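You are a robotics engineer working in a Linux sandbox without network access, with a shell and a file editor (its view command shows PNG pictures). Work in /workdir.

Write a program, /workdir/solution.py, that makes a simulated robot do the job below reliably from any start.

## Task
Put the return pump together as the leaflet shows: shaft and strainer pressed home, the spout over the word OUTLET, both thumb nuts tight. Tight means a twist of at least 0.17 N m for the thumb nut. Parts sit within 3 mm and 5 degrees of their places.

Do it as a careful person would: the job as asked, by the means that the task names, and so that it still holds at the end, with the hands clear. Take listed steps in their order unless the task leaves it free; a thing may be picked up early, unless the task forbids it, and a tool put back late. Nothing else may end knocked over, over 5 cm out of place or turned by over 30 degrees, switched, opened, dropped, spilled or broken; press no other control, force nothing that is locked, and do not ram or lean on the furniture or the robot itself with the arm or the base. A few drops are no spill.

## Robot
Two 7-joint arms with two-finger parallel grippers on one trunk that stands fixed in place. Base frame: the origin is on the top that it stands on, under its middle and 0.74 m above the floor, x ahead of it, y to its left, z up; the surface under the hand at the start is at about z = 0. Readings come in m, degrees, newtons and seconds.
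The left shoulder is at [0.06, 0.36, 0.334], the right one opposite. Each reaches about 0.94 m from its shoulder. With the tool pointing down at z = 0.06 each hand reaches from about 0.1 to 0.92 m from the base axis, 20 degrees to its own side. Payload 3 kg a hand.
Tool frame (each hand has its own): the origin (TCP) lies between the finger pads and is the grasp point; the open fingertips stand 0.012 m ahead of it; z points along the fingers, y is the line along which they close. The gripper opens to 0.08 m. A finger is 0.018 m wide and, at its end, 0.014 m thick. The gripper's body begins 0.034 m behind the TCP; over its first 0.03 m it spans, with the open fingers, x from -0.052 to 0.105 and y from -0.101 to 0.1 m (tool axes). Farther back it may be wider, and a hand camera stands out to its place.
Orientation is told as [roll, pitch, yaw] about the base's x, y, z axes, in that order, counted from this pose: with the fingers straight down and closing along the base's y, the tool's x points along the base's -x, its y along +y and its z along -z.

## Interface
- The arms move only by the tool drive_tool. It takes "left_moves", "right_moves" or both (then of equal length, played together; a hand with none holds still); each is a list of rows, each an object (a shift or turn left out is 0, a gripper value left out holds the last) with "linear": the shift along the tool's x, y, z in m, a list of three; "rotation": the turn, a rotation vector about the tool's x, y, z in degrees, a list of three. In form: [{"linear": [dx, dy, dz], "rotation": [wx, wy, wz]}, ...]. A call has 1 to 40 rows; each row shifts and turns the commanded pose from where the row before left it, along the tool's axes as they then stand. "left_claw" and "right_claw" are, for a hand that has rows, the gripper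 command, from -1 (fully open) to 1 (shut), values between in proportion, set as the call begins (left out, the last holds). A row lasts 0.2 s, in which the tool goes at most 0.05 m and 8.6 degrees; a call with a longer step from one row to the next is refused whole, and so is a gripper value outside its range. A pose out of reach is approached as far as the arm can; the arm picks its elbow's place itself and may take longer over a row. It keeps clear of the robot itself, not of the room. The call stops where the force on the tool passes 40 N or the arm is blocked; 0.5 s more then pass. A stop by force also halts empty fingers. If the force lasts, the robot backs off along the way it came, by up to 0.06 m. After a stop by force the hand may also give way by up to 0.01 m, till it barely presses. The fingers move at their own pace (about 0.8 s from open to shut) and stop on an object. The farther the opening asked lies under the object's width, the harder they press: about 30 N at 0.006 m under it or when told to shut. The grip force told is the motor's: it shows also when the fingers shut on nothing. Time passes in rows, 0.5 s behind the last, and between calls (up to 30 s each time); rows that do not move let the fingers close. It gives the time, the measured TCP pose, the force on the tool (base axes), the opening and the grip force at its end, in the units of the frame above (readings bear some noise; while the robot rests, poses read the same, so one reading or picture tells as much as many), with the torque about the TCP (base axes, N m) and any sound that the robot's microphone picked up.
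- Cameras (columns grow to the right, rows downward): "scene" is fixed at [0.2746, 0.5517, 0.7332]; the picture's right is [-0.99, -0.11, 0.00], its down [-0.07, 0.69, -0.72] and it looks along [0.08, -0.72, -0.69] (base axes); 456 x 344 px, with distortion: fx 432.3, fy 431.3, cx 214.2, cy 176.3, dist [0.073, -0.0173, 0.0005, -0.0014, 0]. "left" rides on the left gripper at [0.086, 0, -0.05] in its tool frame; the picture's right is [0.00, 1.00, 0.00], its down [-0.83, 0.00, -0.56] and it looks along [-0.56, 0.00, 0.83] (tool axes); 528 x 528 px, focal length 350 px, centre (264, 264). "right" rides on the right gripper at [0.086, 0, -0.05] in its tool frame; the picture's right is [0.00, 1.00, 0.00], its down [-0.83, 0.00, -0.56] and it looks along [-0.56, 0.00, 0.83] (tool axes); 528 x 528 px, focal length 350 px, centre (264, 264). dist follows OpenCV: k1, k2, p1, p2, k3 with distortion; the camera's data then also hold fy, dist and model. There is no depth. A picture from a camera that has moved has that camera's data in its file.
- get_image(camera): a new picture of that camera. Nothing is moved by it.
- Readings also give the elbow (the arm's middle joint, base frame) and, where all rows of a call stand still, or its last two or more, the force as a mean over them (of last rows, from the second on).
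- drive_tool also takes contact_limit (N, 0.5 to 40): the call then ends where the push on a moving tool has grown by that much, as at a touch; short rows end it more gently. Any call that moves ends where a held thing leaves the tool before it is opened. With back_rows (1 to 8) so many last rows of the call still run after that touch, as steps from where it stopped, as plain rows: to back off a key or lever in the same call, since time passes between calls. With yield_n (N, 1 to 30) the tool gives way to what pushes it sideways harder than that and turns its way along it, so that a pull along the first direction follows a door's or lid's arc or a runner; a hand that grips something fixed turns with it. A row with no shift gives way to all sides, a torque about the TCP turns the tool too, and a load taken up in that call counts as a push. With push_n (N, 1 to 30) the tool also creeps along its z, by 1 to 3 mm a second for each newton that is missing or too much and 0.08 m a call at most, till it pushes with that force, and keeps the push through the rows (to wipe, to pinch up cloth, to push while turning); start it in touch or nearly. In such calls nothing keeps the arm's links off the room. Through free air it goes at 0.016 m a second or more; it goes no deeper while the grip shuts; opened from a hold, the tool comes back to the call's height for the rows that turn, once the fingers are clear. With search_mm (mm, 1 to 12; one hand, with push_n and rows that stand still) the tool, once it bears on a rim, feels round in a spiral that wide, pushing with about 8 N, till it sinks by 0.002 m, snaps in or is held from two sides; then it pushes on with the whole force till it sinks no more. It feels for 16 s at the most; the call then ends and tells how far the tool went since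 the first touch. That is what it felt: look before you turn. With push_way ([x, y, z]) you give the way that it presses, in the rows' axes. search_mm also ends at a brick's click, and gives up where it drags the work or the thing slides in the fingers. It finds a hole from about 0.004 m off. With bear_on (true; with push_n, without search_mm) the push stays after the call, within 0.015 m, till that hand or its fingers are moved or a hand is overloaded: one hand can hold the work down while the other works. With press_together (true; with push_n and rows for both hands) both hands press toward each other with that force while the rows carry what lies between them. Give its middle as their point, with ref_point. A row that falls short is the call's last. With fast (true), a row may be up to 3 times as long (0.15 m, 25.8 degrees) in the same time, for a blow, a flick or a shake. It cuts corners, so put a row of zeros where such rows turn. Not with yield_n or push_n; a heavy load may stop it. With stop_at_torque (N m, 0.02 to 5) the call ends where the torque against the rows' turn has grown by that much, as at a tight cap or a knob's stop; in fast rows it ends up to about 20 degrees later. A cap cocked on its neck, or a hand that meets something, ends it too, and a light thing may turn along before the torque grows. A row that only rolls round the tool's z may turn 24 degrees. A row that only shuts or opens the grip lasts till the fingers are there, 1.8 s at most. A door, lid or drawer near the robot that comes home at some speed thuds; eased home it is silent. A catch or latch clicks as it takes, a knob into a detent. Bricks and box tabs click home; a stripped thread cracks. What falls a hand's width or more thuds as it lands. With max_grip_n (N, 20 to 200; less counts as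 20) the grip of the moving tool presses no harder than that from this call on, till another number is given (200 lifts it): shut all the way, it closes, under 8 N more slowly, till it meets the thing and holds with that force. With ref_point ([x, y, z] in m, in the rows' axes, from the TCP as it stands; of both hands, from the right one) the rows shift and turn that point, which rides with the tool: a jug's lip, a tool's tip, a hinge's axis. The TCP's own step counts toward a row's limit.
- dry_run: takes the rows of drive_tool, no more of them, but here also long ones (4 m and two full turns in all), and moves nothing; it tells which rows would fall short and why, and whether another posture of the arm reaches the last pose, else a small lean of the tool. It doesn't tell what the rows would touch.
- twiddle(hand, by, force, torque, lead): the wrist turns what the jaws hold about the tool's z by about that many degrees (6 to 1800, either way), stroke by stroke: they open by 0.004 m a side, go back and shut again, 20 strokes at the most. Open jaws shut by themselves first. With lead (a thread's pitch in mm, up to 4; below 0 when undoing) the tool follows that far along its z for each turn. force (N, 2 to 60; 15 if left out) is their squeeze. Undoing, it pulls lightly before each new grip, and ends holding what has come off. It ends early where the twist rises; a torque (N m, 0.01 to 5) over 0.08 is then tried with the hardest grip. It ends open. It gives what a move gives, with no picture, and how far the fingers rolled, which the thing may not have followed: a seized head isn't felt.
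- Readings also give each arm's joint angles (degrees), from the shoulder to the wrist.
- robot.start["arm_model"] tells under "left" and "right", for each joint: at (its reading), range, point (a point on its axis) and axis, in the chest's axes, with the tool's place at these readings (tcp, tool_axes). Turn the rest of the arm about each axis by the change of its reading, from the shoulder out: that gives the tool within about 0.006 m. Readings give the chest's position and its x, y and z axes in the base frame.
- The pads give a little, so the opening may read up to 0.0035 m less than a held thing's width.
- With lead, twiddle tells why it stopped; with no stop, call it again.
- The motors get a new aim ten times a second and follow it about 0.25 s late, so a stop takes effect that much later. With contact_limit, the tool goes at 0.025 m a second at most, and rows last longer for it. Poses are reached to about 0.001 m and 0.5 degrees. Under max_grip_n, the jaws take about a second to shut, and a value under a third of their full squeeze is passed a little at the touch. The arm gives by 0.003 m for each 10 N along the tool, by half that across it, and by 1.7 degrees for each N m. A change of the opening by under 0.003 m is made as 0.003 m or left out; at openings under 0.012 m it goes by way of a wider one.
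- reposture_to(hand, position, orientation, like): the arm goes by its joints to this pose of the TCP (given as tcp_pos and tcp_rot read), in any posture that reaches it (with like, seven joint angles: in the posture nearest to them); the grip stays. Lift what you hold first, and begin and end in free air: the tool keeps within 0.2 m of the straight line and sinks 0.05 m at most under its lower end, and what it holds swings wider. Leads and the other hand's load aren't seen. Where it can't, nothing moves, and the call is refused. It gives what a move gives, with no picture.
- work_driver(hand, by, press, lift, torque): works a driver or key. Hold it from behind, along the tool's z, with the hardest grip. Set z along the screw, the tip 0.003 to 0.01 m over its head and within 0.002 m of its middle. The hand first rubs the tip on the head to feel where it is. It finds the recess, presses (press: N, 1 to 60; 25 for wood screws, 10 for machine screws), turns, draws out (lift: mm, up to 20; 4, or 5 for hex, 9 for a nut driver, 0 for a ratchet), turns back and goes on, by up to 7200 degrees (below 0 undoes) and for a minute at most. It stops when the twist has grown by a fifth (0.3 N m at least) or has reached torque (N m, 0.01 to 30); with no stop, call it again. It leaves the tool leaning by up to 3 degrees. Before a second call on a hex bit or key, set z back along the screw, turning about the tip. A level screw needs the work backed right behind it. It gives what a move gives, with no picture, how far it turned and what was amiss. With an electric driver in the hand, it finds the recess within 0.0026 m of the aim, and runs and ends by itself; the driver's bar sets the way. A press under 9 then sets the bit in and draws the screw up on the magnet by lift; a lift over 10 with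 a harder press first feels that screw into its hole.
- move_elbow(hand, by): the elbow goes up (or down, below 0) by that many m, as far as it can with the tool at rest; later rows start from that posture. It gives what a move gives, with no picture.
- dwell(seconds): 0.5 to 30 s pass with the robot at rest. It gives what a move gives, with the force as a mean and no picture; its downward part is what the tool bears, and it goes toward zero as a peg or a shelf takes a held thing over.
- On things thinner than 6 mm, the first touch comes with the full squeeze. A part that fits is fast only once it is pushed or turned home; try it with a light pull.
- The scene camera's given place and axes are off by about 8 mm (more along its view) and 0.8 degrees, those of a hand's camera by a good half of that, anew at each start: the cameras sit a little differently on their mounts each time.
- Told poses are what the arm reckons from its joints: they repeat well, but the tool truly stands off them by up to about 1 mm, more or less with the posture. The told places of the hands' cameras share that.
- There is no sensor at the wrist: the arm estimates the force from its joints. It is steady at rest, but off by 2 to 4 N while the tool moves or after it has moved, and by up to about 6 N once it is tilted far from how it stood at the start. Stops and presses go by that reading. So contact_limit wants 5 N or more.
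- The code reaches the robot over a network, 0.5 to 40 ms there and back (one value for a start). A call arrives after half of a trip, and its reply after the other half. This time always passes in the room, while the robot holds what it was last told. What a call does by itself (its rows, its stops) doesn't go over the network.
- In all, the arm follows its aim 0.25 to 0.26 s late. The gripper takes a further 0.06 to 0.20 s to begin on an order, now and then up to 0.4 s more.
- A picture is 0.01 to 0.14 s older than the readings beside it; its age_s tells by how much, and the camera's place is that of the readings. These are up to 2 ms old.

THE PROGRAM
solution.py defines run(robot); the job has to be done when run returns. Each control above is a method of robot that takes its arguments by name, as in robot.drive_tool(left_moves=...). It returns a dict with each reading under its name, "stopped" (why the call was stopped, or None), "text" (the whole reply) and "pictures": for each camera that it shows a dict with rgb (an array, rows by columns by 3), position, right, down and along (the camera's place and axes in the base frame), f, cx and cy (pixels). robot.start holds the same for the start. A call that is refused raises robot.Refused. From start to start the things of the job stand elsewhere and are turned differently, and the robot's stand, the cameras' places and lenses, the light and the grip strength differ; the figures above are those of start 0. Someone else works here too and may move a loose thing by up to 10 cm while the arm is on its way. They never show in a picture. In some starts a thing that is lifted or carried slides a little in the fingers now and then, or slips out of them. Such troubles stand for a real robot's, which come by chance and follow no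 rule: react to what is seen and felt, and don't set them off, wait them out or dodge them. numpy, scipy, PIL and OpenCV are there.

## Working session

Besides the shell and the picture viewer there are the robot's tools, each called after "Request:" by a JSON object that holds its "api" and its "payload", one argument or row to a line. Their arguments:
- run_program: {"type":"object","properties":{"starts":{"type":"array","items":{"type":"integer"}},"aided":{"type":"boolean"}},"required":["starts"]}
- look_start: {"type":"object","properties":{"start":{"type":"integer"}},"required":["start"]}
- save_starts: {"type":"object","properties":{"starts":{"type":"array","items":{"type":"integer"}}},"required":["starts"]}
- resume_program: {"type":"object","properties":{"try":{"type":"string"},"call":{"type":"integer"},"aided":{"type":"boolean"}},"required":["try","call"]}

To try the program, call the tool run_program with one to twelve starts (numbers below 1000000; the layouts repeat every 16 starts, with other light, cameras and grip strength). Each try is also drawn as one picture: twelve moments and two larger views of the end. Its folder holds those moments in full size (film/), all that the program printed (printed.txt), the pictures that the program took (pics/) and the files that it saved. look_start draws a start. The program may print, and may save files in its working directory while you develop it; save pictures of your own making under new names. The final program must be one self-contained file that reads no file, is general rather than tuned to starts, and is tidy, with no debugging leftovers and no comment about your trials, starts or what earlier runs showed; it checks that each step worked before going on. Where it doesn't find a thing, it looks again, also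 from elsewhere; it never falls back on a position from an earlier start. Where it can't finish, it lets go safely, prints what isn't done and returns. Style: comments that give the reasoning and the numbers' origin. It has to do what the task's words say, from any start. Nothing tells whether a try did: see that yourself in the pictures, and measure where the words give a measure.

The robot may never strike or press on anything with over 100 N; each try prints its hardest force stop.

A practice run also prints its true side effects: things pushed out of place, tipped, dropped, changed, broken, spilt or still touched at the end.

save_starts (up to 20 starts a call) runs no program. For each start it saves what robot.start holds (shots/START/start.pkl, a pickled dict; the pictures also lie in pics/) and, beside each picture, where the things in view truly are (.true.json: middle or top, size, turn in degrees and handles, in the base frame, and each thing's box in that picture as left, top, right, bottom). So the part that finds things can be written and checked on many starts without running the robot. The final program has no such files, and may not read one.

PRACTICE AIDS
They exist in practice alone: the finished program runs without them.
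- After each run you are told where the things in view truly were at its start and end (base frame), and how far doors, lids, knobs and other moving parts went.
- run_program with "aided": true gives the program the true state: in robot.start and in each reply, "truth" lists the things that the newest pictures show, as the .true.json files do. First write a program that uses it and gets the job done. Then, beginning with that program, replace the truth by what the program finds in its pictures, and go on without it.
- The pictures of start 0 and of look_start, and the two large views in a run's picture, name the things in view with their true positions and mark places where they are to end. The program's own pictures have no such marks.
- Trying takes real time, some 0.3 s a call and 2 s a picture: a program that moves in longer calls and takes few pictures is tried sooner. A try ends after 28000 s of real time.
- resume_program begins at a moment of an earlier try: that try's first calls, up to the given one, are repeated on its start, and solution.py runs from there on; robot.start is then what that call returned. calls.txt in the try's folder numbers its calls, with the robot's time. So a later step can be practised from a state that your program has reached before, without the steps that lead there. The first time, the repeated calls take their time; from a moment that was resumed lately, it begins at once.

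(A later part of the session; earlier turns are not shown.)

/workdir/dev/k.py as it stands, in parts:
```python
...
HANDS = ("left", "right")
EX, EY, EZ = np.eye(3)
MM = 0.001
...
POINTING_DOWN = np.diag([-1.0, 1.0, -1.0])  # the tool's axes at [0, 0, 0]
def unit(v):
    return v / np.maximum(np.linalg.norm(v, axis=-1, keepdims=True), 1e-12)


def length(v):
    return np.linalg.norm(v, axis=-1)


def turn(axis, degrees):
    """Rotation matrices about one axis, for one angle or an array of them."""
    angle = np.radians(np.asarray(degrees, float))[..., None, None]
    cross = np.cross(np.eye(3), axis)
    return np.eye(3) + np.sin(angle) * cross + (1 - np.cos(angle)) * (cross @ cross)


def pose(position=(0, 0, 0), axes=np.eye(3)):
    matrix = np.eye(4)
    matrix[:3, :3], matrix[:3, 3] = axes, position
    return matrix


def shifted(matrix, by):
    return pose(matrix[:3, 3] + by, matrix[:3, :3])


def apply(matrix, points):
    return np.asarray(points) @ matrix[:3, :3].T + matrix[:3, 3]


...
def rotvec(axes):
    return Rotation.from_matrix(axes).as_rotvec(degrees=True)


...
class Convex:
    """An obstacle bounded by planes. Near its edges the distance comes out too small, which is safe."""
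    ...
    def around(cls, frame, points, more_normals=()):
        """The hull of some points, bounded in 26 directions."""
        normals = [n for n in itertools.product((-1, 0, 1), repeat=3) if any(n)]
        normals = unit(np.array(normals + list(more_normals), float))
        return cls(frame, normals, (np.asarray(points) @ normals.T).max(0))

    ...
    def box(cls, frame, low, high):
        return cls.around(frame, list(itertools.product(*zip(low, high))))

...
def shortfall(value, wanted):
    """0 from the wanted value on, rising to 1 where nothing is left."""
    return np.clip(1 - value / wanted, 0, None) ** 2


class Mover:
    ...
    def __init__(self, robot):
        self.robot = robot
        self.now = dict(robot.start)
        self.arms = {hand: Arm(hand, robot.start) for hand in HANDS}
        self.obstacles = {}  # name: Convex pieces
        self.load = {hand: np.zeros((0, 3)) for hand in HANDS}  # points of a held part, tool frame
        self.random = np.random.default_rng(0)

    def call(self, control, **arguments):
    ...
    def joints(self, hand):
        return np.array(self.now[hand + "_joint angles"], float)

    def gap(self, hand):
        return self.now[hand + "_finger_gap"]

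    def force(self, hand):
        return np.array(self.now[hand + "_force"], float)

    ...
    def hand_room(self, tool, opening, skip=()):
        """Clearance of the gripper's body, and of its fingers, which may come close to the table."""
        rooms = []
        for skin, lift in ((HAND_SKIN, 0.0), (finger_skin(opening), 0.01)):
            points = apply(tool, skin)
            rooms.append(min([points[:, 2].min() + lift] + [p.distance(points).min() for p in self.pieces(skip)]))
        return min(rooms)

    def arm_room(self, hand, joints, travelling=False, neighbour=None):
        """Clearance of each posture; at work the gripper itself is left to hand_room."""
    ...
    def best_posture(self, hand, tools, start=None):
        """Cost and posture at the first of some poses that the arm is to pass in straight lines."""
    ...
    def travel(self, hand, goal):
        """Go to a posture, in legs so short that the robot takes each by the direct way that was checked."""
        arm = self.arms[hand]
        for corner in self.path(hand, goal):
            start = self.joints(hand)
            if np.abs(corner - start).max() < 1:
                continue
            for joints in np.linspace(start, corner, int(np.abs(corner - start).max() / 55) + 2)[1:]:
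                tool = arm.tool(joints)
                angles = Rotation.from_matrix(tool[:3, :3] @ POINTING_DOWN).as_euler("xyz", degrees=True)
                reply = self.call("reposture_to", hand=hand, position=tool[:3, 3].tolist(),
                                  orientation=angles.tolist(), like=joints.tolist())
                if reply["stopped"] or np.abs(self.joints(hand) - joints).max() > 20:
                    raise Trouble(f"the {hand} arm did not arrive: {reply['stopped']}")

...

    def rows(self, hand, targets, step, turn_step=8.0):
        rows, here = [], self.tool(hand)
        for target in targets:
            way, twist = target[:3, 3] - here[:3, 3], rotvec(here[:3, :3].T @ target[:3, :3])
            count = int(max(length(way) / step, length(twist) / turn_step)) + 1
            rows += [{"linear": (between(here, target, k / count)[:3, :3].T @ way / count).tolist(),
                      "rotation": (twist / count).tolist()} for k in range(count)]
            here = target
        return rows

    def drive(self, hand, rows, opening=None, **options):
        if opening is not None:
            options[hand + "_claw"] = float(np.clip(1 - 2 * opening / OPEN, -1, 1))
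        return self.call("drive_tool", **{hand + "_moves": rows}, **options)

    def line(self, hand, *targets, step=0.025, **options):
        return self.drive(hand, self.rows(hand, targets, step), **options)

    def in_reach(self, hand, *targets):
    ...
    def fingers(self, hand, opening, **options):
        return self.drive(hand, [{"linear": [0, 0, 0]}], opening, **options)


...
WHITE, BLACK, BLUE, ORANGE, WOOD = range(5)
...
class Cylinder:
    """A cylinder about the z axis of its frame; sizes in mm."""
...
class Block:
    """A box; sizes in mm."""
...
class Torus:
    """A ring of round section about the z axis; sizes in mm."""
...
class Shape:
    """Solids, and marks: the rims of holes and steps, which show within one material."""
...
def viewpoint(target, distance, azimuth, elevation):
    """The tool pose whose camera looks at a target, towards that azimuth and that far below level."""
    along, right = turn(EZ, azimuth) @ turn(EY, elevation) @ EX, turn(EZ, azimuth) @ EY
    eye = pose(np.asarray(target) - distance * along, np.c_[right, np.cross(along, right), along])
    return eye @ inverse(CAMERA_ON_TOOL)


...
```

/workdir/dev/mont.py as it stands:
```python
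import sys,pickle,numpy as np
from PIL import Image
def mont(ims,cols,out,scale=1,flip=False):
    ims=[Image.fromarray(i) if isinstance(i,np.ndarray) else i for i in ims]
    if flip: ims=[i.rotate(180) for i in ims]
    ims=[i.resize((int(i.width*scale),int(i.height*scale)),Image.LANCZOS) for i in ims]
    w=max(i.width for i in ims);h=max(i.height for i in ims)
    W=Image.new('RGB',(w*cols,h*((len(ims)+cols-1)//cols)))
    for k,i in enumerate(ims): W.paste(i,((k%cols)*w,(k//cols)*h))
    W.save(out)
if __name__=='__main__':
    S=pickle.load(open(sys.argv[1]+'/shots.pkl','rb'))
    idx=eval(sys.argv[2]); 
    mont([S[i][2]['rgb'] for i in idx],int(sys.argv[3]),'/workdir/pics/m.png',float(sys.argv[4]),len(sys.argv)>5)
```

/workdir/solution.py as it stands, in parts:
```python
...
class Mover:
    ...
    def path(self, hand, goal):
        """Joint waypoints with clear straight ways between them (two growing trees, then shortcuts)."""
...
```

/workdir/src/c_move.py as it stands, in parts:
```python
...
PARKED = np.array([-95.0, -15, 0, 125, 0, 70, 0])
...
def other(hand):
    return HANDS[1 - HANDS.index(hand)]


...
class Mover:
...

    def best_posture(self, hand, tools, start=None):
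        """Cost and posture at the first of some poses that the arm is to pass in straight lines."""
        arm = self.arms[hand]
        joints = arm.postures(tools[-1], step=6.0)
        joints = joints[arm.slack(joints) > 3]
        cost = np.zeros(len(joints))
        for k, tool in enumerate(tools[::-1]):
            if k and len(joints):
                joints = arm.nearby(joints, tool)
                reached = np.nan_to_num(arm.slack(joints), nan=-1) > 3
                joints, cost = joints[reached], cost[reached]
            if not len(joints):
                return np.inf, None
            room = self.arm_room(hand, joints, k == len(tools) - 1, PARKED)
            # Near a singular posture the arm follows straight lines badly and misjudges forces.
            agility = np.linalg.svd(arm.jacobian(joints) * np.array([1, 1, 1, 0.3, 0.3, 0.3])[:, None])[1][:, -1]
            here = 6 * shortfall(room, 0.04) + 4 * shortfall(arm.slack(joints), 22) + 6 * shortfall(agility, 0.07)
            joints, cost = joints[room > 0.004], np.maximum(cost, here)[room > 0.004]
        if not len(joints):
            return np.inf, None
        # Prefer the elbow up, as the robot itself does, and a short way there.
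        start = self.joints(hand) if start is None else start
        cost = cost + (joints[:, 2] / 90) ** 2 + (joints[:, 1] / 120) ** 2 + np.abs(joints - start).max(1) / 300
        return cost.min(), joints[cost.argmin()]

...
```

View /workdir/pics/m.png

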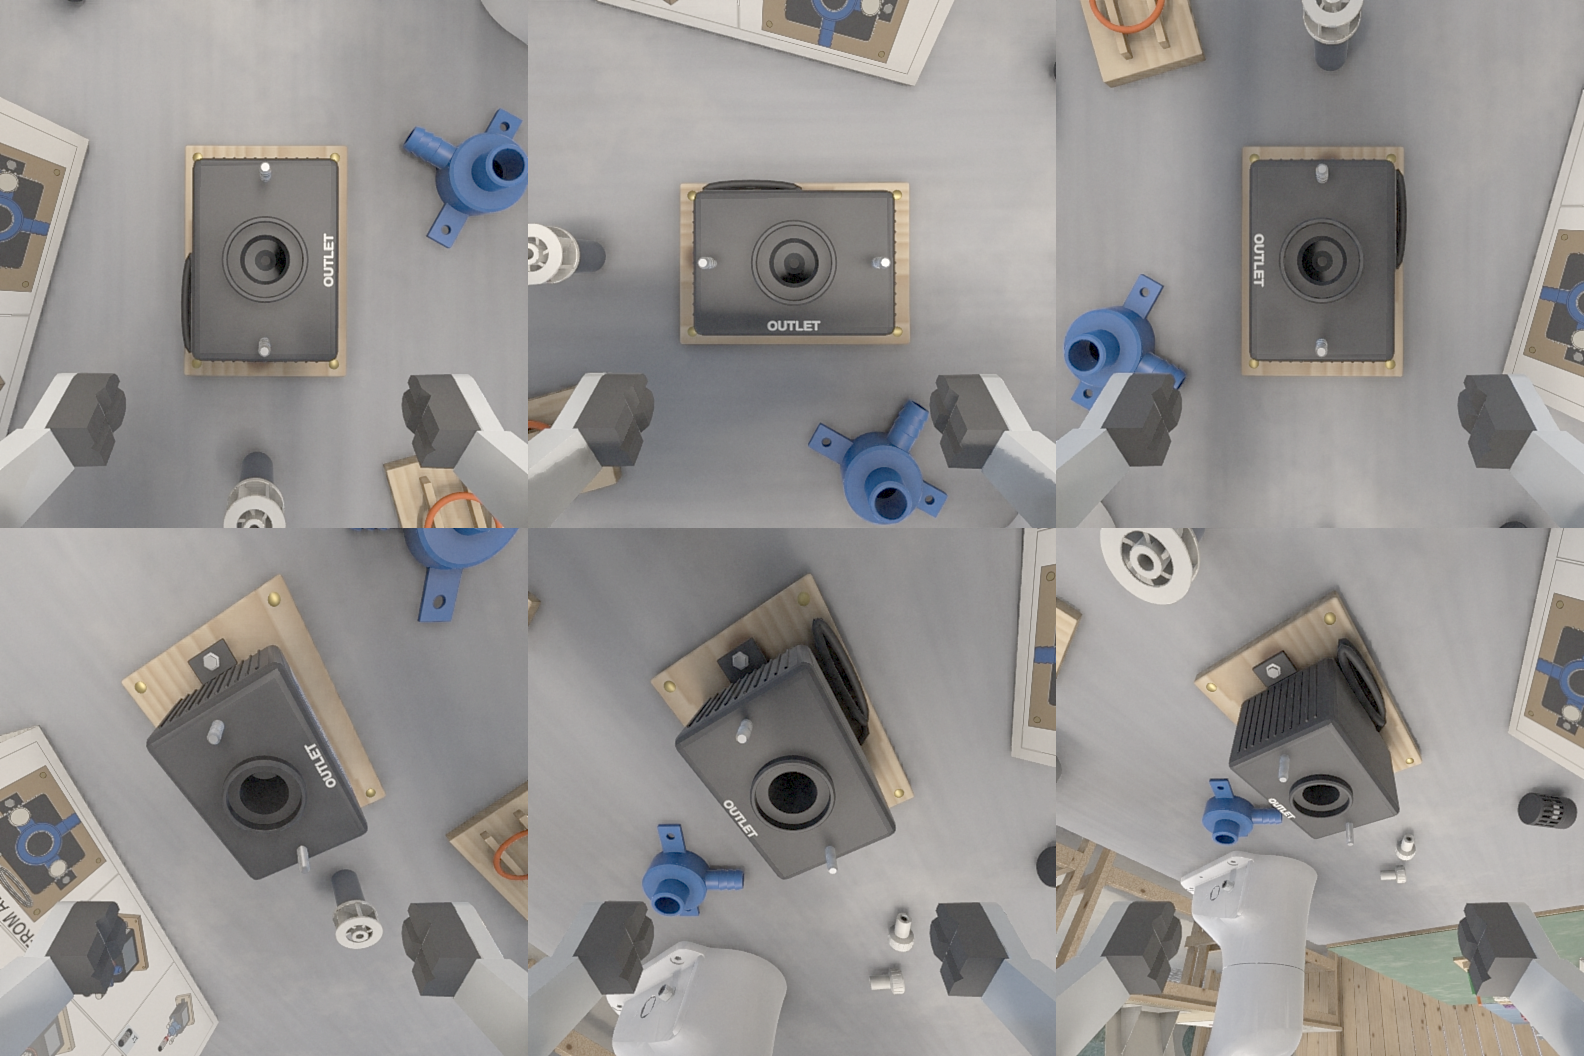

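```bash
cd /workdir; cat > src/f_parts.py <<'E'
# ------------------------------------------------------------------ the things of the job
# Sizes are in mm, measured in close pictures from several sides. A part's z axis points up once it
# is fitted, and its origin is the middle of its lower end. The word OUTLET is on the body's -y side.
DECK, COLLAR_TOP, STUD_TOP, STUD_X = 83.5, 90.0, 101.5, 46.0
BODY = Shape(Block(WOOD, (175.5, 123.2), 0, 10.4), Block(BLACK, (107.2, 77.1), 10.4, DECK),
             Block(BLACK, (114.4, 77.1), 10.4, 80.3), Block(BLACK, (107.2, 82.5), 10.4, 80.3),
             Cylinder(BLACK, 47.1, 80, COLLAR_TOP),
             *[Cylinder(WHITE, 5.9, 80, STUD_TOP, (side * STUD_X, 0, 0)) for side in (1, -1)],
             marks=[(47.1, (0, 0, COLLAR_TOP)), (41.2, (0, 0, COLLAR_TOP)), (27, (0, 0, DECK))])
# The board that the shaft stands on, in a socket, and the ring lies on, across two rails.
HOLDER = Shape(Block(WOOD, (169.4, 79.4), 0, 9.9), Cylinder(WOOD, 20, 9, 28.5, (-57.7, 0, 0)),
               *[Block(WOOD, (75, 5), 9, 18.9, (35, side * 15, 0)) for side in (1, -1)])
SHAFT_ON_HOLDER, RING_ON_HOLDER = pose((-0.0577, 0, 0.0099)), pose((0.035, 0, 0.0189))

SHAFT = Shape(Cylinder(WHITE, 6, 0, 82))
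IMPELLER = Shape(Cylinder(BLACK, 25.2, 0, 43.6), Cylinder(WHITE, 37.6, 43.6, 46), Cylinder(WHITE, 38, 60.6, 62),
                 Cylinder(WHITE, 12.5, 46, 65), marks=[(22, (0, 0, 62)), (6.7, (0, 0, 65))])
RING = Shape(Torus(ORANGE, 52.2, 4.25, 2.1))
COVER = Shape(Cylinder(BLUE, 57.5, 0, 22), Cylinder(BLUE, 55, 20, 23.3), Cylinder(BLUE, 28.8, 20, 40),
              Cylinder(BLUE, 26.6, 20, 41.7), Block(BLUE, (113.5, 19.7), 0.2, 4.7),
              Cylinder(BLUE, 18, 20, 60.8, (0, 0, 10.8), turn(EX, 90)),
              marks=[(7.3, (STUD_X, 0, 4.7)), (7.3, (-STUD_X, 0, 4.7)), (21.7, (0, 0, 41.7))])
NUT = Shape(Cylinder(WHITE, 14.1, 0, 24), Cylinder(WHITE, 25.7, 23.9, 33.7), Cylinder(WHITE, 20, 22.2, 36.4))
STRAINER = Shape(Cylinder(BLACK, 35.5, 0, 43.4))


def grip(height, tilt=0.0, spin=0.0):
    """A tool pose in a part's frame: the TCP on its axis, the fingers leaning about their closing line."""
    return pose(EZ * height * MM, turn(EZ, spin) @ POINTING_DOWN @ turn(EY, tilt))


def hull(shape, where):
    return [Convex.around(where @ solid.frame, solid.corners) for solid in shape.solids]


E
python - <<'E'
import re
s=open('/workdir/src/c_move.py').read()
s=s.replace('''        self.random = np.random.default_rng(0)
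''','''        self.aim = {}  # the commanded pose of each tool, where it is known
        self.random = np.random.default_rng(0)
''')
s=s.replace('''                if reply["stopped"] or np.abs(self.joints(hand) - joints).max() > 20:''','''                self.aim[hand] = tool
                if reply["stopped"] or np.abs(self.joints(hand) - joints).max() > 20:''')
s=s.replace('''    def rows(self, hand, targets, step, turn_step=8.0):
        rows, here = [], self.tool(hand)
''','''    def commanded(self, hand):
        """Rows count from the commanded pose, which friction keeps up to a millimetre off the true one."""
        aim, tool = self.aim.get(hand), self.tool(hand)
        if aim is None or length((aim - tool)[:3, 3]) > 2 * MM or length(rotvec(aim[:3, :3].T @ tool[:3, :3])) > 1:
            return tool
        return aim

    def rows(self, hand, targets, step, turn_step=8.0):
        rows, here = [], self.commanded(hand)
''')
s=s.replace('''        return self.drive(hand, self.rows(hand, targets, step), **options)
''','''        reply = self.drive(hand, self.rows(hand, targets, step), **options)
        self.aim[hand] = None if reply["stopped"] else targets[-1]
        return reply
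''')
open('/workdir/src/c_move.py','w').write(s)
E
cat > dev/xlib.py <<'E'
# ---- dev experiment helpers
import pickle,time
np.set_printoptions(suppress=True,linewidth=170,precision=4)
SPH=unit(np.array([n for n in itertools.product((-1,0,1),repeat=3) if any(n)],float))
BODY0=pose((0.290,-0.1196,0),turn(EZ,-90))
class X(Mover):
    def __init__(s,robot):
        st=pickle.load(open('/workdir/shots/0/start.pkl','rb'))
        class R: pass
        r=R(); r.start={**st,**robot.start}; super().__init__(r); s.robot=robot
        s.shots=[]; s.n=0
        s.obstacles['body']=hull(BODY,BODY0)
        s.obstacles['leaflet']=[Convex.box(pose((0.577,-0.037,0),turn(EZ,-106)),(-0.21,-0.1,0),(0.21,0.1,0.265))]
    def call(s,control,**a):
        r=super().call(control,**a); s.n+=1; return r
    def say(s,tag,hand,r=None):
        T=s.tool(hand); print(s.n,tag,(T[:3,3]*1000).round(1),np.array(s.now[hand+'_tcp_rot']),'F',s.force(hand),'gap',s.gap(hand),s.now[hand+'_grasp_force'],'stop',r and r['stopped'])
        if r: print('   ',[l for l in r['text'].split('\n') if not l.startswith(('left_','right_','chest','time')) or 'torque' in l and hand in l])
    def pic(s,hand,tag=''):
        r=s.call('get_image',camera=hand); s.shots.append((hand,r['pictures'][hand],{k:v for k,v in s.now.items() if k not in('pictures',)},tag))
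        pickle.dump(s.shots,open('shots.pkl','wb'))
        return r
    def truth(s,r,*names):
        for t in r.get('truth',[]):
            if any(n in t['name'] for n in names): print('   TRUE',t['name'],t['centre'],t['yaw'],t['tilt'],t['foot_top_z'])
    def observe(s,hand,target,dist,azs,el):
        c=[(s.best_posture(hand,[viewpoint(target,dist,az,el)]),az) for az in azs]
        (cost,q),az=min(c,key=lambda x:x[0][0]); print('observe',az,cost); s.travel(hand,q)
    def choose(s,hand,options,opening,skip=()):
        best=(np.inf,None,None)
        for tools in options:
            room=s.hand_room(tools[-1],opening,skip)
            if room<0.002: continue
            c,q=s.best_posture(hand,tools)
            c+=3*shortfall(room,0.02)
            if c<best[0]: best=(c,q,tools)
        print('choose',best[0],best[1]); return best[1],best[2]
E
cat > dev/x.sh <<'E'
cd /workdir; cat src/[a-y]_*.py > dev/k.py; cat dev/k.py dev/xlib.py dev/$1.py > solution.py; python -c "import solution"
E
cat > dev/x1.py <<'E'
def run(robot):
    m=X(robot); L,R='left','right'
    for h in HANDS: m.line(h,shifted(m.tool(h),EZ*(0.42-m.tool(h)[2,3])))
    H=pose((0.1352,0.1107,0),turn(EZ,-73.87)); m.obstacles['holder']=hull(HOLDER,H)
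    m.obstacles['imp']=hull(IMPELLER,pose((0.296,0.0437,0)))
    m.observe(R,apply(BODY0,(0,0,0.10)),0.24,[60,75,90,105],25)
    S=H@SHAFT_ON_HOLDER
    q,tools=m.choose(L,[[shifted(S@grip(78,0,sp),EZ*0.09),S@grip(78,0,sp)] for sp in range(0,360,30)],0.03)
    m.travel(L,q); m.line(L,tools[0],opening=0.03); m.pic(L,'pre')
    m.say('down',L,m.line(L,tools[1],step=0.015)); m.say('shut',L,m.fingers(L,0))
    m.say('lift',L,m.line(L,shifted(tools[1],EZ*0.01),shifted(tools[1],EZ*0.12),step=0.01)); m.truth(m.pic(L,'held'),'shaft')
    m.load[L]=np.array([[0,0,0.04],[0,0,0.078]])
    q,tools=m.choose(L,[[BODY0@grip(78+125,0,sp),BODY0@grip(78+30,0,sp)] for sp in range(0,360,30)],0.006)
    m.travel(L,q); m.say('hover',L,m.line(L,shifted(tools[0],-EZ*0.03))); m.truth(m.pic(L,'hover'),'shaft'); m.pic(R,'hover')
    m.say('in',L,m.line(L,shifted(tools[1],EZ*0.03),step=0.01)); m.pic(L,'in')
    r=m.line(L,shifted(tools[1],-EZ*0.012),step=0.002,contact_limit=6); m.say('touch',L,r); m.truth(m.pic(L,'touch'),'shaft'); m.pic(R)
    r=m.drive(L,[{'linear':[0,0,0]}]*5,push_n=26,search_mm=4); m.say('search',L,r); m.truth(m.pic(L,'pushed'),'shaft'); m.pic(R)
    m.say('open',L,m.fingers(L,0.02)); m.line(L,shifted(m.tool(L),EZ*0.07)); m.truth(m.pic(L,'after'),'shaft'); m.pic(R)
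E
bash dev/x.sh x1
```

```text
(no output)
```

Request:
{"api": "run_program", "payload": {
  "starts": [0],
  "aided": true
}}

```text
start 0: the program crashed; ended at 10 s after 6 calls; force stops 0; side effects: none; picture: runs/009_start0/film.png
truly, at the start (base frame, m): impeller middle [0.296, 0.044, 0.033], turned -42.0 degrees; orange seal ring middle [0.145, 0.077, 0.021], turned -74.0 degrees; blue pump cover middle [0.142, -0.193, 0.021], turned 61.0 degrees; ceramic shaft middle [0.119, 0.166, 0.051], turned -74.0 degrees; thumb nut middle [0.285, -0.353, 0.013], turned 62.0 degrees; thumb nut middle [0.237, -0.427, 0.013], turned 158.0 degrees; intake strainer middle [0.447, -0.345, 0.018], turned 138.0 degrees; leaflet middle [0.577, -0.037, 0.133], turned -106.0 degrees
truly, at the end (base frame, m): impeller middle [0.296, 0.044, 0.033], turned -42.0 degrees; orange seal ring middle [0.145, 0.077, 0.021], turned -74.0 degrees; blue pump cover middle [0.142, -0.193, 0.021], turned 61.0 degrees; ceramic shaft middle [0.119, 0.166, 0.051], turned -74.0 degrees; thumb nut middle [0.285, -0.353, 0.013], turned 62.0 degrees; thumb nut middle [0.237, -0.427, 0.013], turned 158.0 degrees; intake strainer middle [0.447, -0.345, 0.018], turned 138.0 degrees; leaflet middle [0.577, -0.037, 0.133], turned -106.0 degrees; pump parts holder middle [0.135, 0.11, 0.014], turned -74.0 degrees
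observe 75 3.2475762504792285
choose inf None
Traceback (most recent call last):
  File "solution.py", line 850, in run
    m.travel(L,q); m.line(L,tools[0],opening=0.03); m.pic(L,'pre')
    ~~~~~~~~^^^^^
  File "solution.py", line 405, in travel
    for corner in self.path(hand, goal):
                  ~~~~~~~~~^^^^^^^^^^^^
  File "solution.py", line 369, in path
    ends = np.array([start, goal])
ValueError: setting an array element with a sequence. The requested array has an inhomogeneous shape after 1 dimensions. The detected shape was (2,) + inhomogeneous part.
```

```bash
cd /workdir; cat > dev/t3.py <<'E'
import sys; sys.path.insert(0,'/workdir')
from solution import *
class R: start={}
m=X(R)
H=pose((0.1352,0.1107,0),turn(EZ,-73.87)); m.obstacles['holder']=hull(HOLDER,H)
S=H@SHAFT_ON_HOLDER
for h in HANDS:
  for tilt in (0,15,-15,30,-30):
    t=time.time(); out=[]
    for sp in range(0,360,30):
        g=S@grip(78,tilt,sp); out.append(round(m.best_posture(h,[shifted(g,EZ*0.09),g])[0],1))
    print(h,tilt,np.array(out),round(time.time()-t,2),m.hand_room(g,0.03))
E
python dev/t3.py
```

```text
left 0 [inf inf inf inf inf inf inf inf inf inf inf inf] 0.1 0.04740000000000001
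left 15 [inf inf inf inf inf inf inf inf inf inf inf inf] 0.05 0.0454795186786085
left -15 [inf inf inf inf inf inf inf inf inf inf inf inf] 0.05 0.0454795186786085
left 30 [3.3 3.3 inf inf inf inf inf inf inf inf inf 3.5] 0.06 0.044507695154586746
left -30 [inf inf inf inf inf 3.2 2.9 3.5 inf inf inf inf] 0.05 0.044507695154586746
right 0 [3.3 2.3 1.8 1.5 0.6 0.6 0.6 0.6 0.6 1.5 0.7 0.8] 0.11 0.04740000000000001
right 15 [1.3 0.7 0.3 1.3 1.3 3.7 inf 4.6 1.5 2.  1.  1. ] 0.12 0.0454795186786085
right -15 [inf 5.9 inf 3.8 1.  0.8 0.7 0.3 0.3 1.3 1.4 3.9] 0.11 0.0454795186786085
right 30 [1.6 0.4 0.3 0.9 2.6 inf inf inf 3.4 4.1 2.3 1. ] 0.11 0.044507695154586746
right -30 [inf inf 4.1 inf 3.3 1.  1.1 0.3 0.3 1.  2.8 inf] 0.11 0.044507695154586746
```

```bash
cd /workdir; sed -i "s/L,R='left','right'/L,R='right','left'/; s/\[60,75,90,105\],25/[-60,-75,-90,-105],25/" dev/x1.py; sed -i "s/m.observe(R,apply(BODY0,(0,0,0.10)),0.24,\[-60,-75,-90,-105\],25)/m.park(R)/; s/    m.travel(L,q); m.say('hover'/    m.travel(L,q); m.observe(R,apply(BODY0,(0,0,0.10)),0.24,[-60,-75,-90,-105],25); m.say('hover'/" dev/x1.py; bash dev/x.sh x1
```

```text
(no output)
```

Request:
{"api": "run_program", "payload": {
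  "starts": [0],
  "aided": true
}}

```text
start 0: the program crashed; ended at 31 s after 18 calls; force stops 0; side effects: rp shaft is still touched; picture: runs/010_start0/film.png
truly, at the start (base frame, m): impeller middle [0.296, 0.044, 0.033], turned -42.0 degrees; orange seal ring middle [0.145, 0.077, 0.021], turned -74.0 degrees; blue pump cover middle [0.142, -0.193, 0.021], turned 61.0 degrees; ceramic shaft middle [0.119, 0.166, 0.051], turned -74.0 degrees; thumb nut middle [0.285, -0.353, 0.013], turned 62.0 degrees; thumb nut middle [0.237, -0.427, 0.013], turned 158.0 degrees; intake strainer middle [0.447, -0.345, 0.018], turned 138.0 degrees; leaflet middle [0.577, -0.037, 0.133], turned -106.0 degrees
truly, at the end (base frame, m): impeller middle [0.296, 0.044, 0.033], turned -42.0 degrees; orange seal ring middle [0.145, 0.077, 0.021], turned -74.0 degrees; blue pump cover middle [0.142, -0.193, 0.021], turned 61.0 degrees; ceramic shaft middle [0.291, -0.12, 0.167], turned -180.0 degrees; thumb nut middle [0.237, -0.427, 0.013], turned 158.0 degrees; intake strainer middle [0.447, -0.345, 0.018], turned 138.0 degrees; leaflet middle [0.577, -0.037, 0.133], turned -106.0 degrees; pump parts holder middle [0.135, 0.111, 0.014], turned -74.0 degrees
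79  -8.824 ]
10 down [118.8 165.4  87.4] [  0.    0.1 106. ] F [2.4 0.9 0.3] gap 0.0298 0.0 stop None
    ['right_torque: [-0.15, 0.18, 0.09]', "right joints allow a turn about the tool's z of: [70.0, -70.0]"]
11 shut [119.7 165.5  87.3] [  0.    0.1 106. ] F [ 1.   0.1 -0.9] gap 0.005 30.4 stop None
    ['right_torque: [0.02, 0.08, 0.13]', "right joints allow a turn about the tool's z of: [70.0, -70.0]"]
12 lift [119.2 165.7 208.2] [  0.    0.1 105.9] F [ 0.4  1.9 -0.5] gap 0.005 30.0 stop None
    ['right_torque: [-0.24, 0.14, -0.13]', "right joints allow a turn about the tool's z of: [130.0, -220.0]"]
   TRUE ceramic shaft [0.119, 0.167, 0.172] -74.0 0 [0.131, 0.213]
choose 3.318103524496186 [ -9.7377 -47.7899  63.1469 162.3554  51.6682  57.3958   8.9866]
observe -105 0.4889306099492532
Traceback (most recent call last):
  File "solution.py", line 280, in call
    reply = getattr(self.robot, control)(**arguments)
Refused: it found no way there; nothing moved

The above exception was the direct cause of the following exception:

Traceback (most recent call last):
  File "solution.py", line 855, in run
    m.travel(L,q); m.observe(R,apply(BODY0,(0,0,0.10)),0.24,[-60,-75,-90,-105],25); m.say('hover',L,m.line(L,shifted(tools[0],-EZ*0.03))); m.truth(m.pic(L,'hover'),'shaft'); m.pic(R,'hover')
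                   ~~~~~~~~~^^^^^^^^^^^^^^^^^^^^^^^^^^^^^^^^^^^^^^^^^^^^^^^^^^^^^^
  File "solution.py", line 832, in observe
    (cost,q),az=min(c,key=lambda x:x[0][0]); print('observe',az,cost); s.travel(hand,q)
                                                                       ~~~~~~~~^^^^^^^^
  File "solution.py", line 412, in travel
    reply = self.call("reposture_to", hand=hand, position=tool[:3, 3].tolist(),
  File "solution.py", line 819, in call
    r=super().call(control,**a); s.n+=1; return r
  File "solution.py", line 282, in call
    raise Trouble(f"{control} was refused: {refusal}") from refusal
<run_path>.Trouble: reposture_to was refused: it found no way there; nothing moved
```

```bash
cd /workdir; cat runs/010_start0/calls.txt | cut -c1-330; head -20 runs/010_start0/printed.txt
```

```text
1 1.1 s drive_tool
2 2.8 s drive_tool
3 5.2 s reposture_to
4 7.5 s reposture_to
5 10.4 s reposture_to
6 12.9 s reposture_to
7 15.6 s reposture_to
8 16.8 s drive_tool
9 16.8 s get_image
10 18.7 s drive_tool
11 19.8 s drive_tool
12 22.9 s drive_tool
13 22.9 s get_image
14 24.6 s reposture_to
15 26.2 s reposture_to
16 28.7 s reposture_to
17 30.7 s reposture_to
choose 0.5520414811035221 [ 31.5339  16.1615  51.961  130.4641 -19.4892  41.0779  -8.824 ]
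10 down [118.8 165.4  87.4] [  0.    0.1 106. ] F [2.4 0.9 0.3] gap 0.0298 0.0 stop None
    ['right_torque: [-0.15, 0.18, 0.09]', "right joints allow a turn about the tool's z of: [70.0, -70.0]"]
11 shut [119.7 165.5  87.3] [  0.    0.1 106. ] F [ 1.   0.1 -0.9] gap 0.005 30.4 stop None
    ['right_torque: [0.02, 0.08, 0.13]', "right joints allow a turn about the tool's z of: [70.0, -70.0]"]
12 lift [119.2 165.7 208.2] [  0.    0.1 105.9] F [ 0.4  1.9 -0.5] gap 0.005 30.0 stop None
    ['right_torque: [-0.24, 0.14, -0.13]', "right joints allow a turn about the tool's z of: [130.0, -220.0]"]
   TRUE ceramic shaft [0.119, 0.167, 0.172] -74.0 0 [0.131, 0.213]
choose 3.318103524496186 [ -9.7377 -47.7899  63.1469 162.3554  51.6682  57.3958   8.9866]
observe -105 0.4889306099492532
Traceback (most recent call last):
  File "solution.py", line 280, in call
    reply = getattr(self.robot, control)(**arguments)
Refused: it found no way there; nothing moved
```

View /workdir/runs/010_start0/film.png

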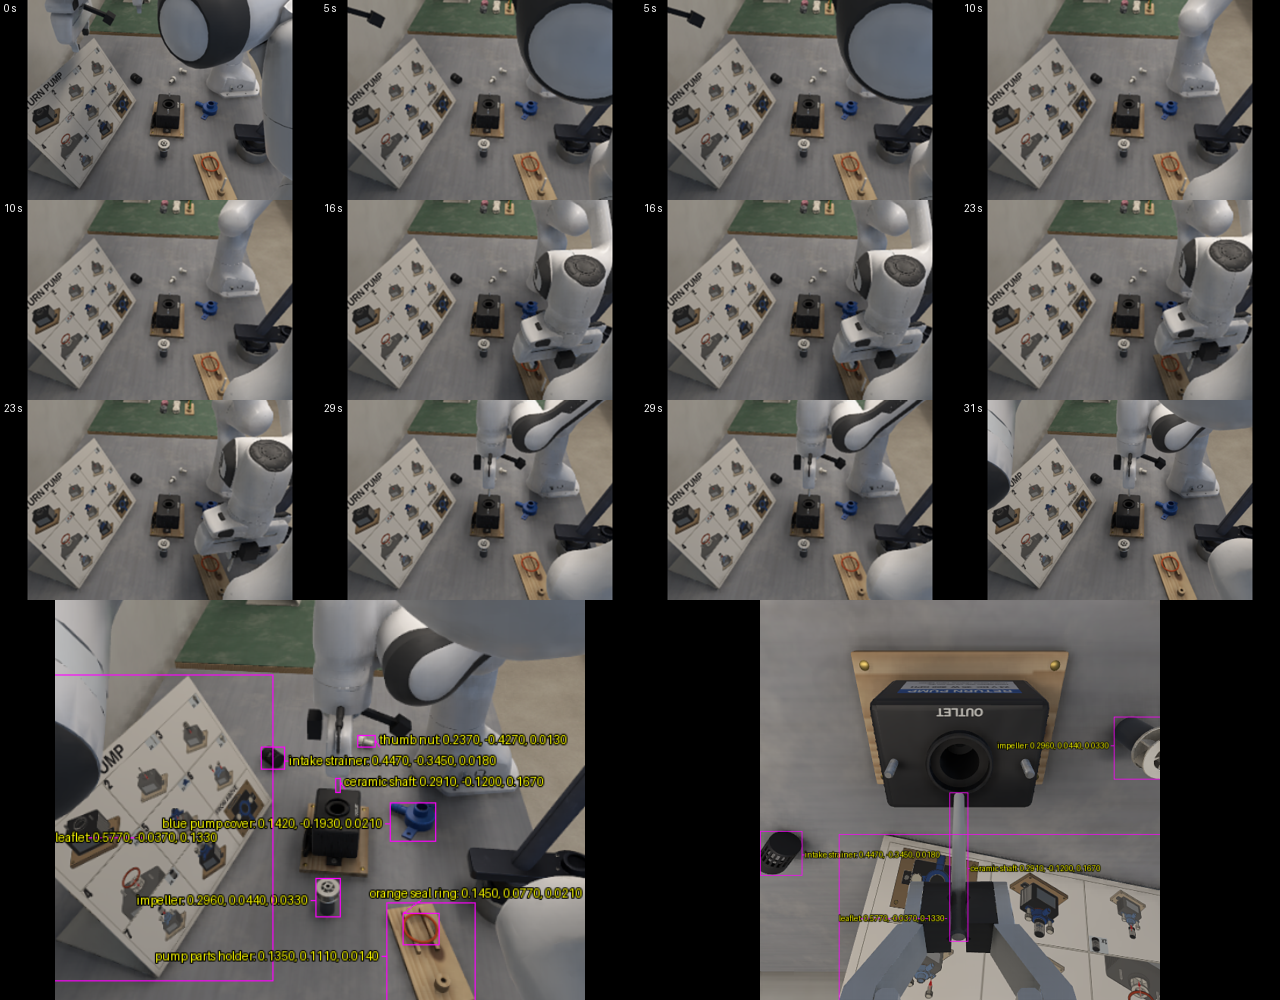

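```bash
cd /workdir; cat > dev/x2.py <<'E'
def run(robot):
    m=X(robot); print(list(robot.start)); h='left'; arm=m.arms[h]
    T=viewpoint(apply(BODY0,(0,0,0.10)),0.24,-105,25); c,q=m.best_posture(h,[T]); q0=m.joints(h); print(q0,q,m.joints('right'))
    print(m.path(h,q))
    for j in np.linspace(q0,q,13): print(arm.tool(j)[:3,3],m.arm_room(h,j,True))
    for j in np.linspace(q0,q,9)[1:]:
        tool=arm.tool(j); a=Rotation.from_matrix(tool[:3,:3]@POINTING_DOWN).as_euler('xyz',degrees=True)
        try:
            r=m.call('reposture_to',hand=h,position=tool[:3,3].tolist(),orientation=a.tolist(),like=j.tolist()); print('ok',j,m.joints(h))
        except Trouble as e: print(e,j,tool[:3,3],a)
E
bash dev/x.sh x2
```

```text
(no output)
```

Request:
{"api": "resume_program", "payload": {
  "try": "010_start0",
  "call": 17,
  "aided": true
}}

```text
start 0: the program ran to its end; ended at 38 s after 8 calls; force stops 0; side effects: rp shaft is still touched; picture: runs/011_start0/film.png
truly, at the start (base frame, m): impeller middle [0.296, 0.044, 0.033], turned -42.0 degrees; orange seal ring middle [0.145, 0.077, 0.021], turned -74.0 degrees; blue pump cover middle [0.142, -0.193, 0.021], turned 61.0 degrees; ceramic shaft middle [0.119, 0.166, 0.051], turned -74.0 degrees; thumb nut middle [0.285, -0.353, 0.013], turned 62.0 degrees; thumb nut middle [0.237, -0.427, 0.013], turned 158.0 degrees; intake strainer middle [0.447, -0.345, 0.018], turned 138.0 degrees; leaflet middle [0.577, -0.037, 0.133], turned -106.0 degrees
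truly, at the end (base frame, m): impeller middle [0.296, 0.044, 0.033], turned -42.0 degrees; orange seal ring middle [0.145, 0.077, 0.021], turned -74.0 degrees; blue pump cover middle [0.142, -0.193, 0.021], turned 61.0 degrees; ceramic shaft middle [0.291, -0.12, 0.167], turned -180.0 degrees; intake strainer middle [0.447, -0.345, 0.018], turned 138.0 degrees; leaflet middle [0.577, -0.037, 0.133], turned -106.0 degrees; pump parts holder middle [0.135, 0.111, 0.014], turned -74.0 degrees
['stopped', 'text', 'time', 'left_tcp_pos', 'left_tcp_rot', 'left_force', 'left_torque', 'left_finger_gap', 'left_grasp_force', 'left_joint angles', 'left_elbow', 'right_tcp_pos', 'right_tcp_rot', 'right_force', 'right_torque', 'right_finger_gap', 'right_grasp_force', 'right_joint angles', 'right_elbow', 'chest position', 'chest axes', 'truth', 'pictures', 'arm_model']
[-16.3 -18.8  11.3 128.1  22.9  53.8 -59. ] [  24.2161   -8.4844   27.9645  151.9359   63.4595   31.4428 -107.    ] [ -8.2 -45.4  61.4 162.5  49.3  55.7  10.4]
[array([  24.2161,   -8.4844,   27.9645,  151.9359,   63.4595,   31.4428, -107.    ])]
[0.5766 0.3587 0.4406] [0.1388]
[0.5749 0.3134 0.4199] [0.1331]
[0.5686 0.2695 0.3994] [0.1182]
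[0.5577 0.2274 0.379 ] [0.0981]
[0.5427 0.1877 0.3587] [0.078]
[0.5239 0.1507 0.3385] [0.058]
[0.5017 0.1169 0.3184] [0.0378]
[0.4764 0.0865 0.2985] [0.0177]
[0.4486 0.0598 0.2787] [0.0043]
[0.4186 0.0371 0.2592] [0.0121]
[0.3869 0.0186 0.2399] [0.0079]
[0.3541 0.0043 0.2209] [0.0148]
[ 0.3206 -0.0056  0.2023] [-0.0179]
ok [-11.2355 -17.5105  13.3831 131.0795  27.9699  51.0054 -65.    ] [-10.8 -17.5  12.9 131.   28.   51.1 -65. ]
ok [ -6.171  -16.2211  15.4661 134.059   33.0399  48.2107 -71.    ] [ -5.5 -16.2  14.9 134.1  32.8  48.  -71. ]
ok [ -1.1065 -14.9316  17.5492 137.0385  38.1098  45.4161 -77.    ] [ -0.4 -14.9  16.8 137.1  37.9  45.4 -77. ]
ok [  3.958  -13.6422  19.6322 140.0179  43.1798  42.6214 -83.    ] [  4.6 -13.8  19.1 140.2  43.2  42.3 -83. ]
ok [  9.0226 -12.3527  21.7153 142.9974  48.2497  39.8268 -89.    ] [  9.4 -12.5  21.5 143.2  48.1  39.6 -88.9]
ok [ 14.0871 -11.0633  23.7984 145.9769  53.3197  37.0321 -95.    ] [ 13.9 -11.3  24.  146.1  53.1  36.9 -94.9]
ok [  19.1516   -9.7738   25.8814  148.9564   58.3896   34.2375 -101.    ] [  18.5  -10.    26.6  149.1   58.6   34.3 -101.3]
reposture_to was refused: it found no way there; nothing moved [  24.2161   -8.4844   27.9645  151.9359   63.4595   31.4428 -107.    ] [ 0.3206 -0.0056  0.2023] [   0.   -30.7 -105. ]
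```

```bash
cd /workdir; python - <<'E'
s=open('/workdir/src/c_move.py').read()
s=s.replace("def best_posture(self, hand, tools, start=None):","def best_posture(self, hand, tools, start=None, neighbour=PARKED):").replace("k == len(tools) - 1, PARKED)","k == len(tools) - 1, neighbour)")
open('/workdir/src/c_move.py','w').write(s)
s=open('/workdir/dev/xlib.py').read()
s=s.replace("[viewpoint(target,dist,az,el)])","[viewpoint(target,dist,az,el)],neighbour=s.joints(other(hand)))")
open('/workdir/dev/xlib.py','w').write(s)
E
cat > dev/x2.py <<'E'
def run(robot):
    m=X(robot); L,R='right','left'
    m.observe(R,apply(BODY0,(0,0,0.10)),0.32,[-60,-75,-90,-105,-120],22)
    T=pose(apply(BODY0,(0,0,0.108)),turn(EZ,180)@POINTING_DOWN); print(T,m.tool(L))
    m.say('hover',L,m.line(L,shifted(T,EZ*0.065))); m.truth(m.pic(L,'hover'),'shaft'); m.pic(R,'hover')
    m.say('in',L,m.line(L,shifted(T,EZ*0.03),step=0.01)); m.pic(L,'in')
    r=m.line(L,shifted(T,-EZ*0.012),step=0.002,contact_limit=6); m.say('touch',L,r); m.truth(m.pic(L,'touch'),'shaft'); m.pic(R)
    r=m.drive(L,[{'linear':[0,0,0]}]*5,push_n=26,search_mm=4); m.say('search',L,r); m.truth(m.pic(L,'pushed'),'shaft'); m.pic(R)
    m.say('open',L,m.fingers(L,0.02)); m.line(L,shifted(m.tool(L),EZ*0.07)); m.truth(m.pic(L,'after'),'shaft'); m.pic(R)
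E
bash dev/x.sh x2
cat > dev/show.py <<'E'
import sys,pickle,numpy as np,cv2
from mont import mont
S=pickle.load(open('/workdir/runs/'+sys.argv[1]+'/shots.pkl','rb'))
idx=eval(sys.argv[2]) if len(sys.argv)>2 and sys.argv[2]!='all' else range(len(S))
ims=[]
for i in idx:
    h,p,now,tag=S[i]; im=(255*(p['rgb']/255.)**0.65).astype(np.uint8)
    if p['down'][2]>0: im=im[::-1,::-1]
    if len(sys.argv)>4 and tag in ('','obs'):
        k=int(sys.argv[4]); im=cv2.resize(im[264-k:264+k,264-k:264+k],(528,528),interpolation=cv2.INTER_CUBIC)
    im=im.copy(); cv2.putText(im,f'{i} {h} {tag}',(5,20),0,0.6,(255,255,0),2); ims.append(im)
c=int(sys.argv[3]) if len(sys.argv)>3 else 4
mont(ims,c,'/workdir/pics/m.png',min(1,1600/528/c))
E
```

```text
(no output)
```

Request:
{"api": "resume_program", "payload": {
  "try": "010_start0",
  "call": 17,
  "aided": true
}}

```text
start 0: the program ran to its end; ended at 63 s after 16 calls; force stops 0; side effects: none; picture: runs/012_start0/film.png
truly, at the start (base frame, m): impeller middle [0.296, 0.044, 0.033], turned -42.0 degrees; orange seal ring middle [0.145, 0.077, 0.021], turned -74.0 degrees; blue pump cover middle [0.142, -0.193, 0.021], turned 61.0 degrees; ceramic shaft middle [0.119, 0.166, 0.051], turned -74.0 degrees; thumb nut middle [0.285, -0.353, 0.013], turned 62.0 degrees; thumb nut middle [0.237, -0.427, 0.013], turned 158.0 degrees; intake strainer middle [0.447, -0.345, 0.018], turned 138.0 degrees; leaflet middle [0.577, -0.037, 0.133], turned -106.0 degrees
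truly, at the end (base frame, m): impeller middle [0.296, 0.044, 0.033], turned -42.0 degrees; orange seal ring middle [0.145, 0.077, 0.021], turned -74.0 degrees; blue pump cover middle [0.142, -0.193, 0.021], turned 61.0 degrees; ceramic shaft middle [0.29, -0.12, 0.072], turned 15.0 degrees; thumb nut middle [0.285, -0.353, 0.013], turned 62.0 degrees; thumb nut middle [0.237, -0.427, 0.013], turned 158.0 degrees; intake strainer middle [0.447, -0.345, 0.018], turned 138.0 degrees; leaflet middle [0.577, -0.037, 0.133], turned -106.0 degrees; pump parts holder middle [0.135, 0.111, 0.014], turned -74.0 degrees
observe -105 0.5240888392111243
[[ 1.     -0.      0.      0.29  ]
 [-0.     -1.      0.     -0.1196]
 [ 0.      0.     -1.      0.108 ]
 [ 0.      0.      0.      1.    ]] [[-1.     -0.0018 -0.0035  0.2902]
 [-0.0017  1.     -0.0018 -0.12  ]
 [ 0.0035 -0.0017 -1.      0.2032]
 [ 0.      0.      0.      1.    ]]
2 hover [ 290.4 -119.8  173.1] [ -0.1   0.  179.6] F [ 1.8  0.8 -0.6] gap 0.005 30.4 stop None
    ['right_torque: [-0.08, 0.41, 0.16]', "right joints allow a turn about the tool's z of: [300.0, -120.0]"]
   TRUE ceramic shaft [0.29, -0.12, 0.137] 0.0 0 [0.096, 0.178]
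5 in [ 290.4 -119.2  138.8] [ -0.2   0.  179.7] F [-0.5  1.6  1.3] gap 0.005 29.9 stop None
    ['right_torque: [-0.02, -0.1, -0.05]', "right joints allow a turn about the tool's z of: [300.0, -70.0]"]
7 touch [ 290.9 -119.9  108.3] [ -0.2   0.  179.7] F [-0.7  2.   3.8] gap 0.005 29.7 stop stopped in row 18 (right hand): the force on the tool changed by as much as was asked; the commanded pose now lies on the row's line, as far along as the tool got
    ['right_torque: [-0.17, -0.09, 0.21]', "right joints allow a turn about the tool's z of: [300.0, -70.0]", "stopped in row 18 (right hand): the force on the tool changed by as much as was asked; the commanded pose now lies on the row's line, as far along as the tool got"]
   TRUE ceramic shaft [0.29, -0.12, 0.072] 0.0 0 [0.031, 0.113]
10 search [ 290.1 -119.   107.1] [   0.1    0.4 -179.9] F [ 2.4 -1.6  9.3] gap 0.0053 29.6 stop None
    ['right_torque: [-0.19, 0.11, -0.02]', "right joints allow a turn about the tool's z of: [300.0, -70.0]", 'the right tool went since the first touch: [-0.0011, 0.0004, -0.0012]']
   TRUE ceramic shaft [0.289, -0.119, 0.072] 16.0 1 [0.031, 0.113]
13 open [ 290.  -119.2  107.2] [   0.2    0.5 -179.9] F [-1.4  1.7  0.3] gap 0.0202 0.1 stop None
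    ['right_torque: [-0.08, -0.2, 0.0]', "right joints allow a turn about the tool's z of: [300.0, -70.0]"]
   TRUE ceramic shaft [0.29, -0.12, 0.072] 15.0 0 [0.031, 0.113]
```

```bash
cd /workdir; python dev/show.py 012_start0 all 5 120; cat runs/012_start0/calls.txt | tr '\n' ';'; ls pics start0/pics
```

```text
1 1.1 s drive_tool;2 2.8 s drive_tool;3 5.2 s reposture_to;4 7.5 s reposture_to;5 10.4 s reposture_to;6 12.9 s reposture_to;7 15.6 s reposture_to;8 16.8 s drive_tool;9 16.8 s get_image;10 18.7 s drive_tool;11 19.8 s drive_tool;12 22.9 s drive_tool;13 22.9 s get_image;14 24.6 s reposture_to;15 26.2 s reposture_to;16 28.7 s reposture_to;17 30.7 s reposture_to;18 32.9 s reposture_to;19 38.0 s drive_tool;20 38.0 s get_image;21 38.0 s get_image;22 39.3 s drive_tool;23 39.3 s get_image;24 43.4 s drive_tool;25 43.4 s get_image;26 43.5 s get_image;27 60.6 s drive_tool;28 60.6 s get_image;29 60.6 s get_image;30 62.0 s drive_tool;31 63.1 s drive_tool;32 63.2 s get_image;33 63.2 s get_image;pics:
all_scene.png
m.png

start0/pics:
000_left.json
000_left.png
000_right.json
000_right.png
000_scene.json
000_scene.png
```

View /workdir/pics/m.png

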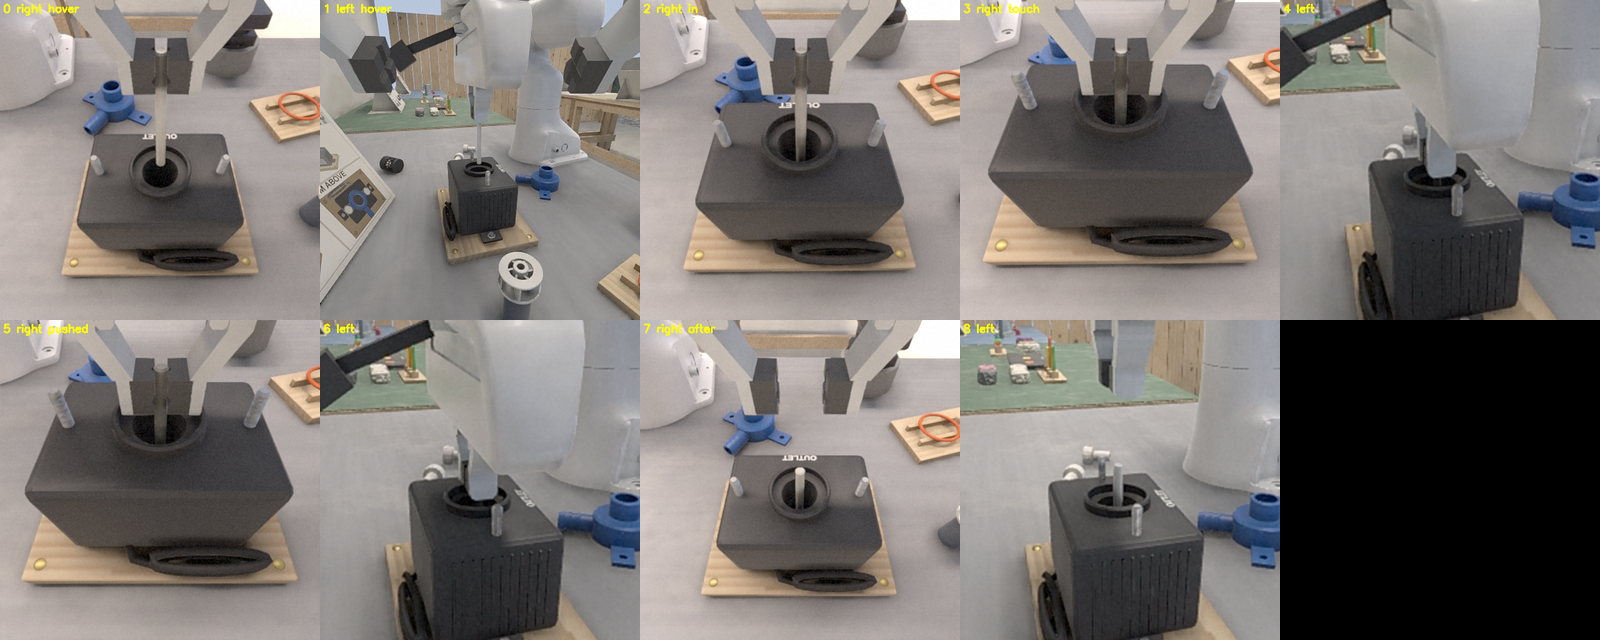

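```bash
cd /workdir; cat >> dev/xlib.py <<'E'
    def steps(s,hand,way,n,limit=35,name=None):
        for k in range(n):
            r=s.drive(hand,[{'linear':(s.tool(hand)[:3,:3].T@way).tolist()}]+[{'linear':[0,0,0]}]*3)
            print(s.n,'step',(s.tool(hand)[:3,3]*1000).round(1),'F',s.force(hand),'gap',s.gap(hand),r['stopped'],[l for l in r['text'].split('\n') if not l.startswith(('left','right','chest','time','stopped'))])
            if r['stopped'] or abs(s.force(hand)[2])>limit: break
E
cat > dev/x2.py <<'E'
def run(robot):
    m=X(robot); L,R='right','left'
    m.steps(L,-EZ*0.0015,14,30); m.truth(m.pic(L,'pushed'),'shaft'); m.pic(R)
    m.steps(L,EZ*0.002,14,45); m.truth(m.pic(L,'pulled'),'shaft'); m.pic(R)
E
bash dev/x.sh x2
```

```text
(no output)
```

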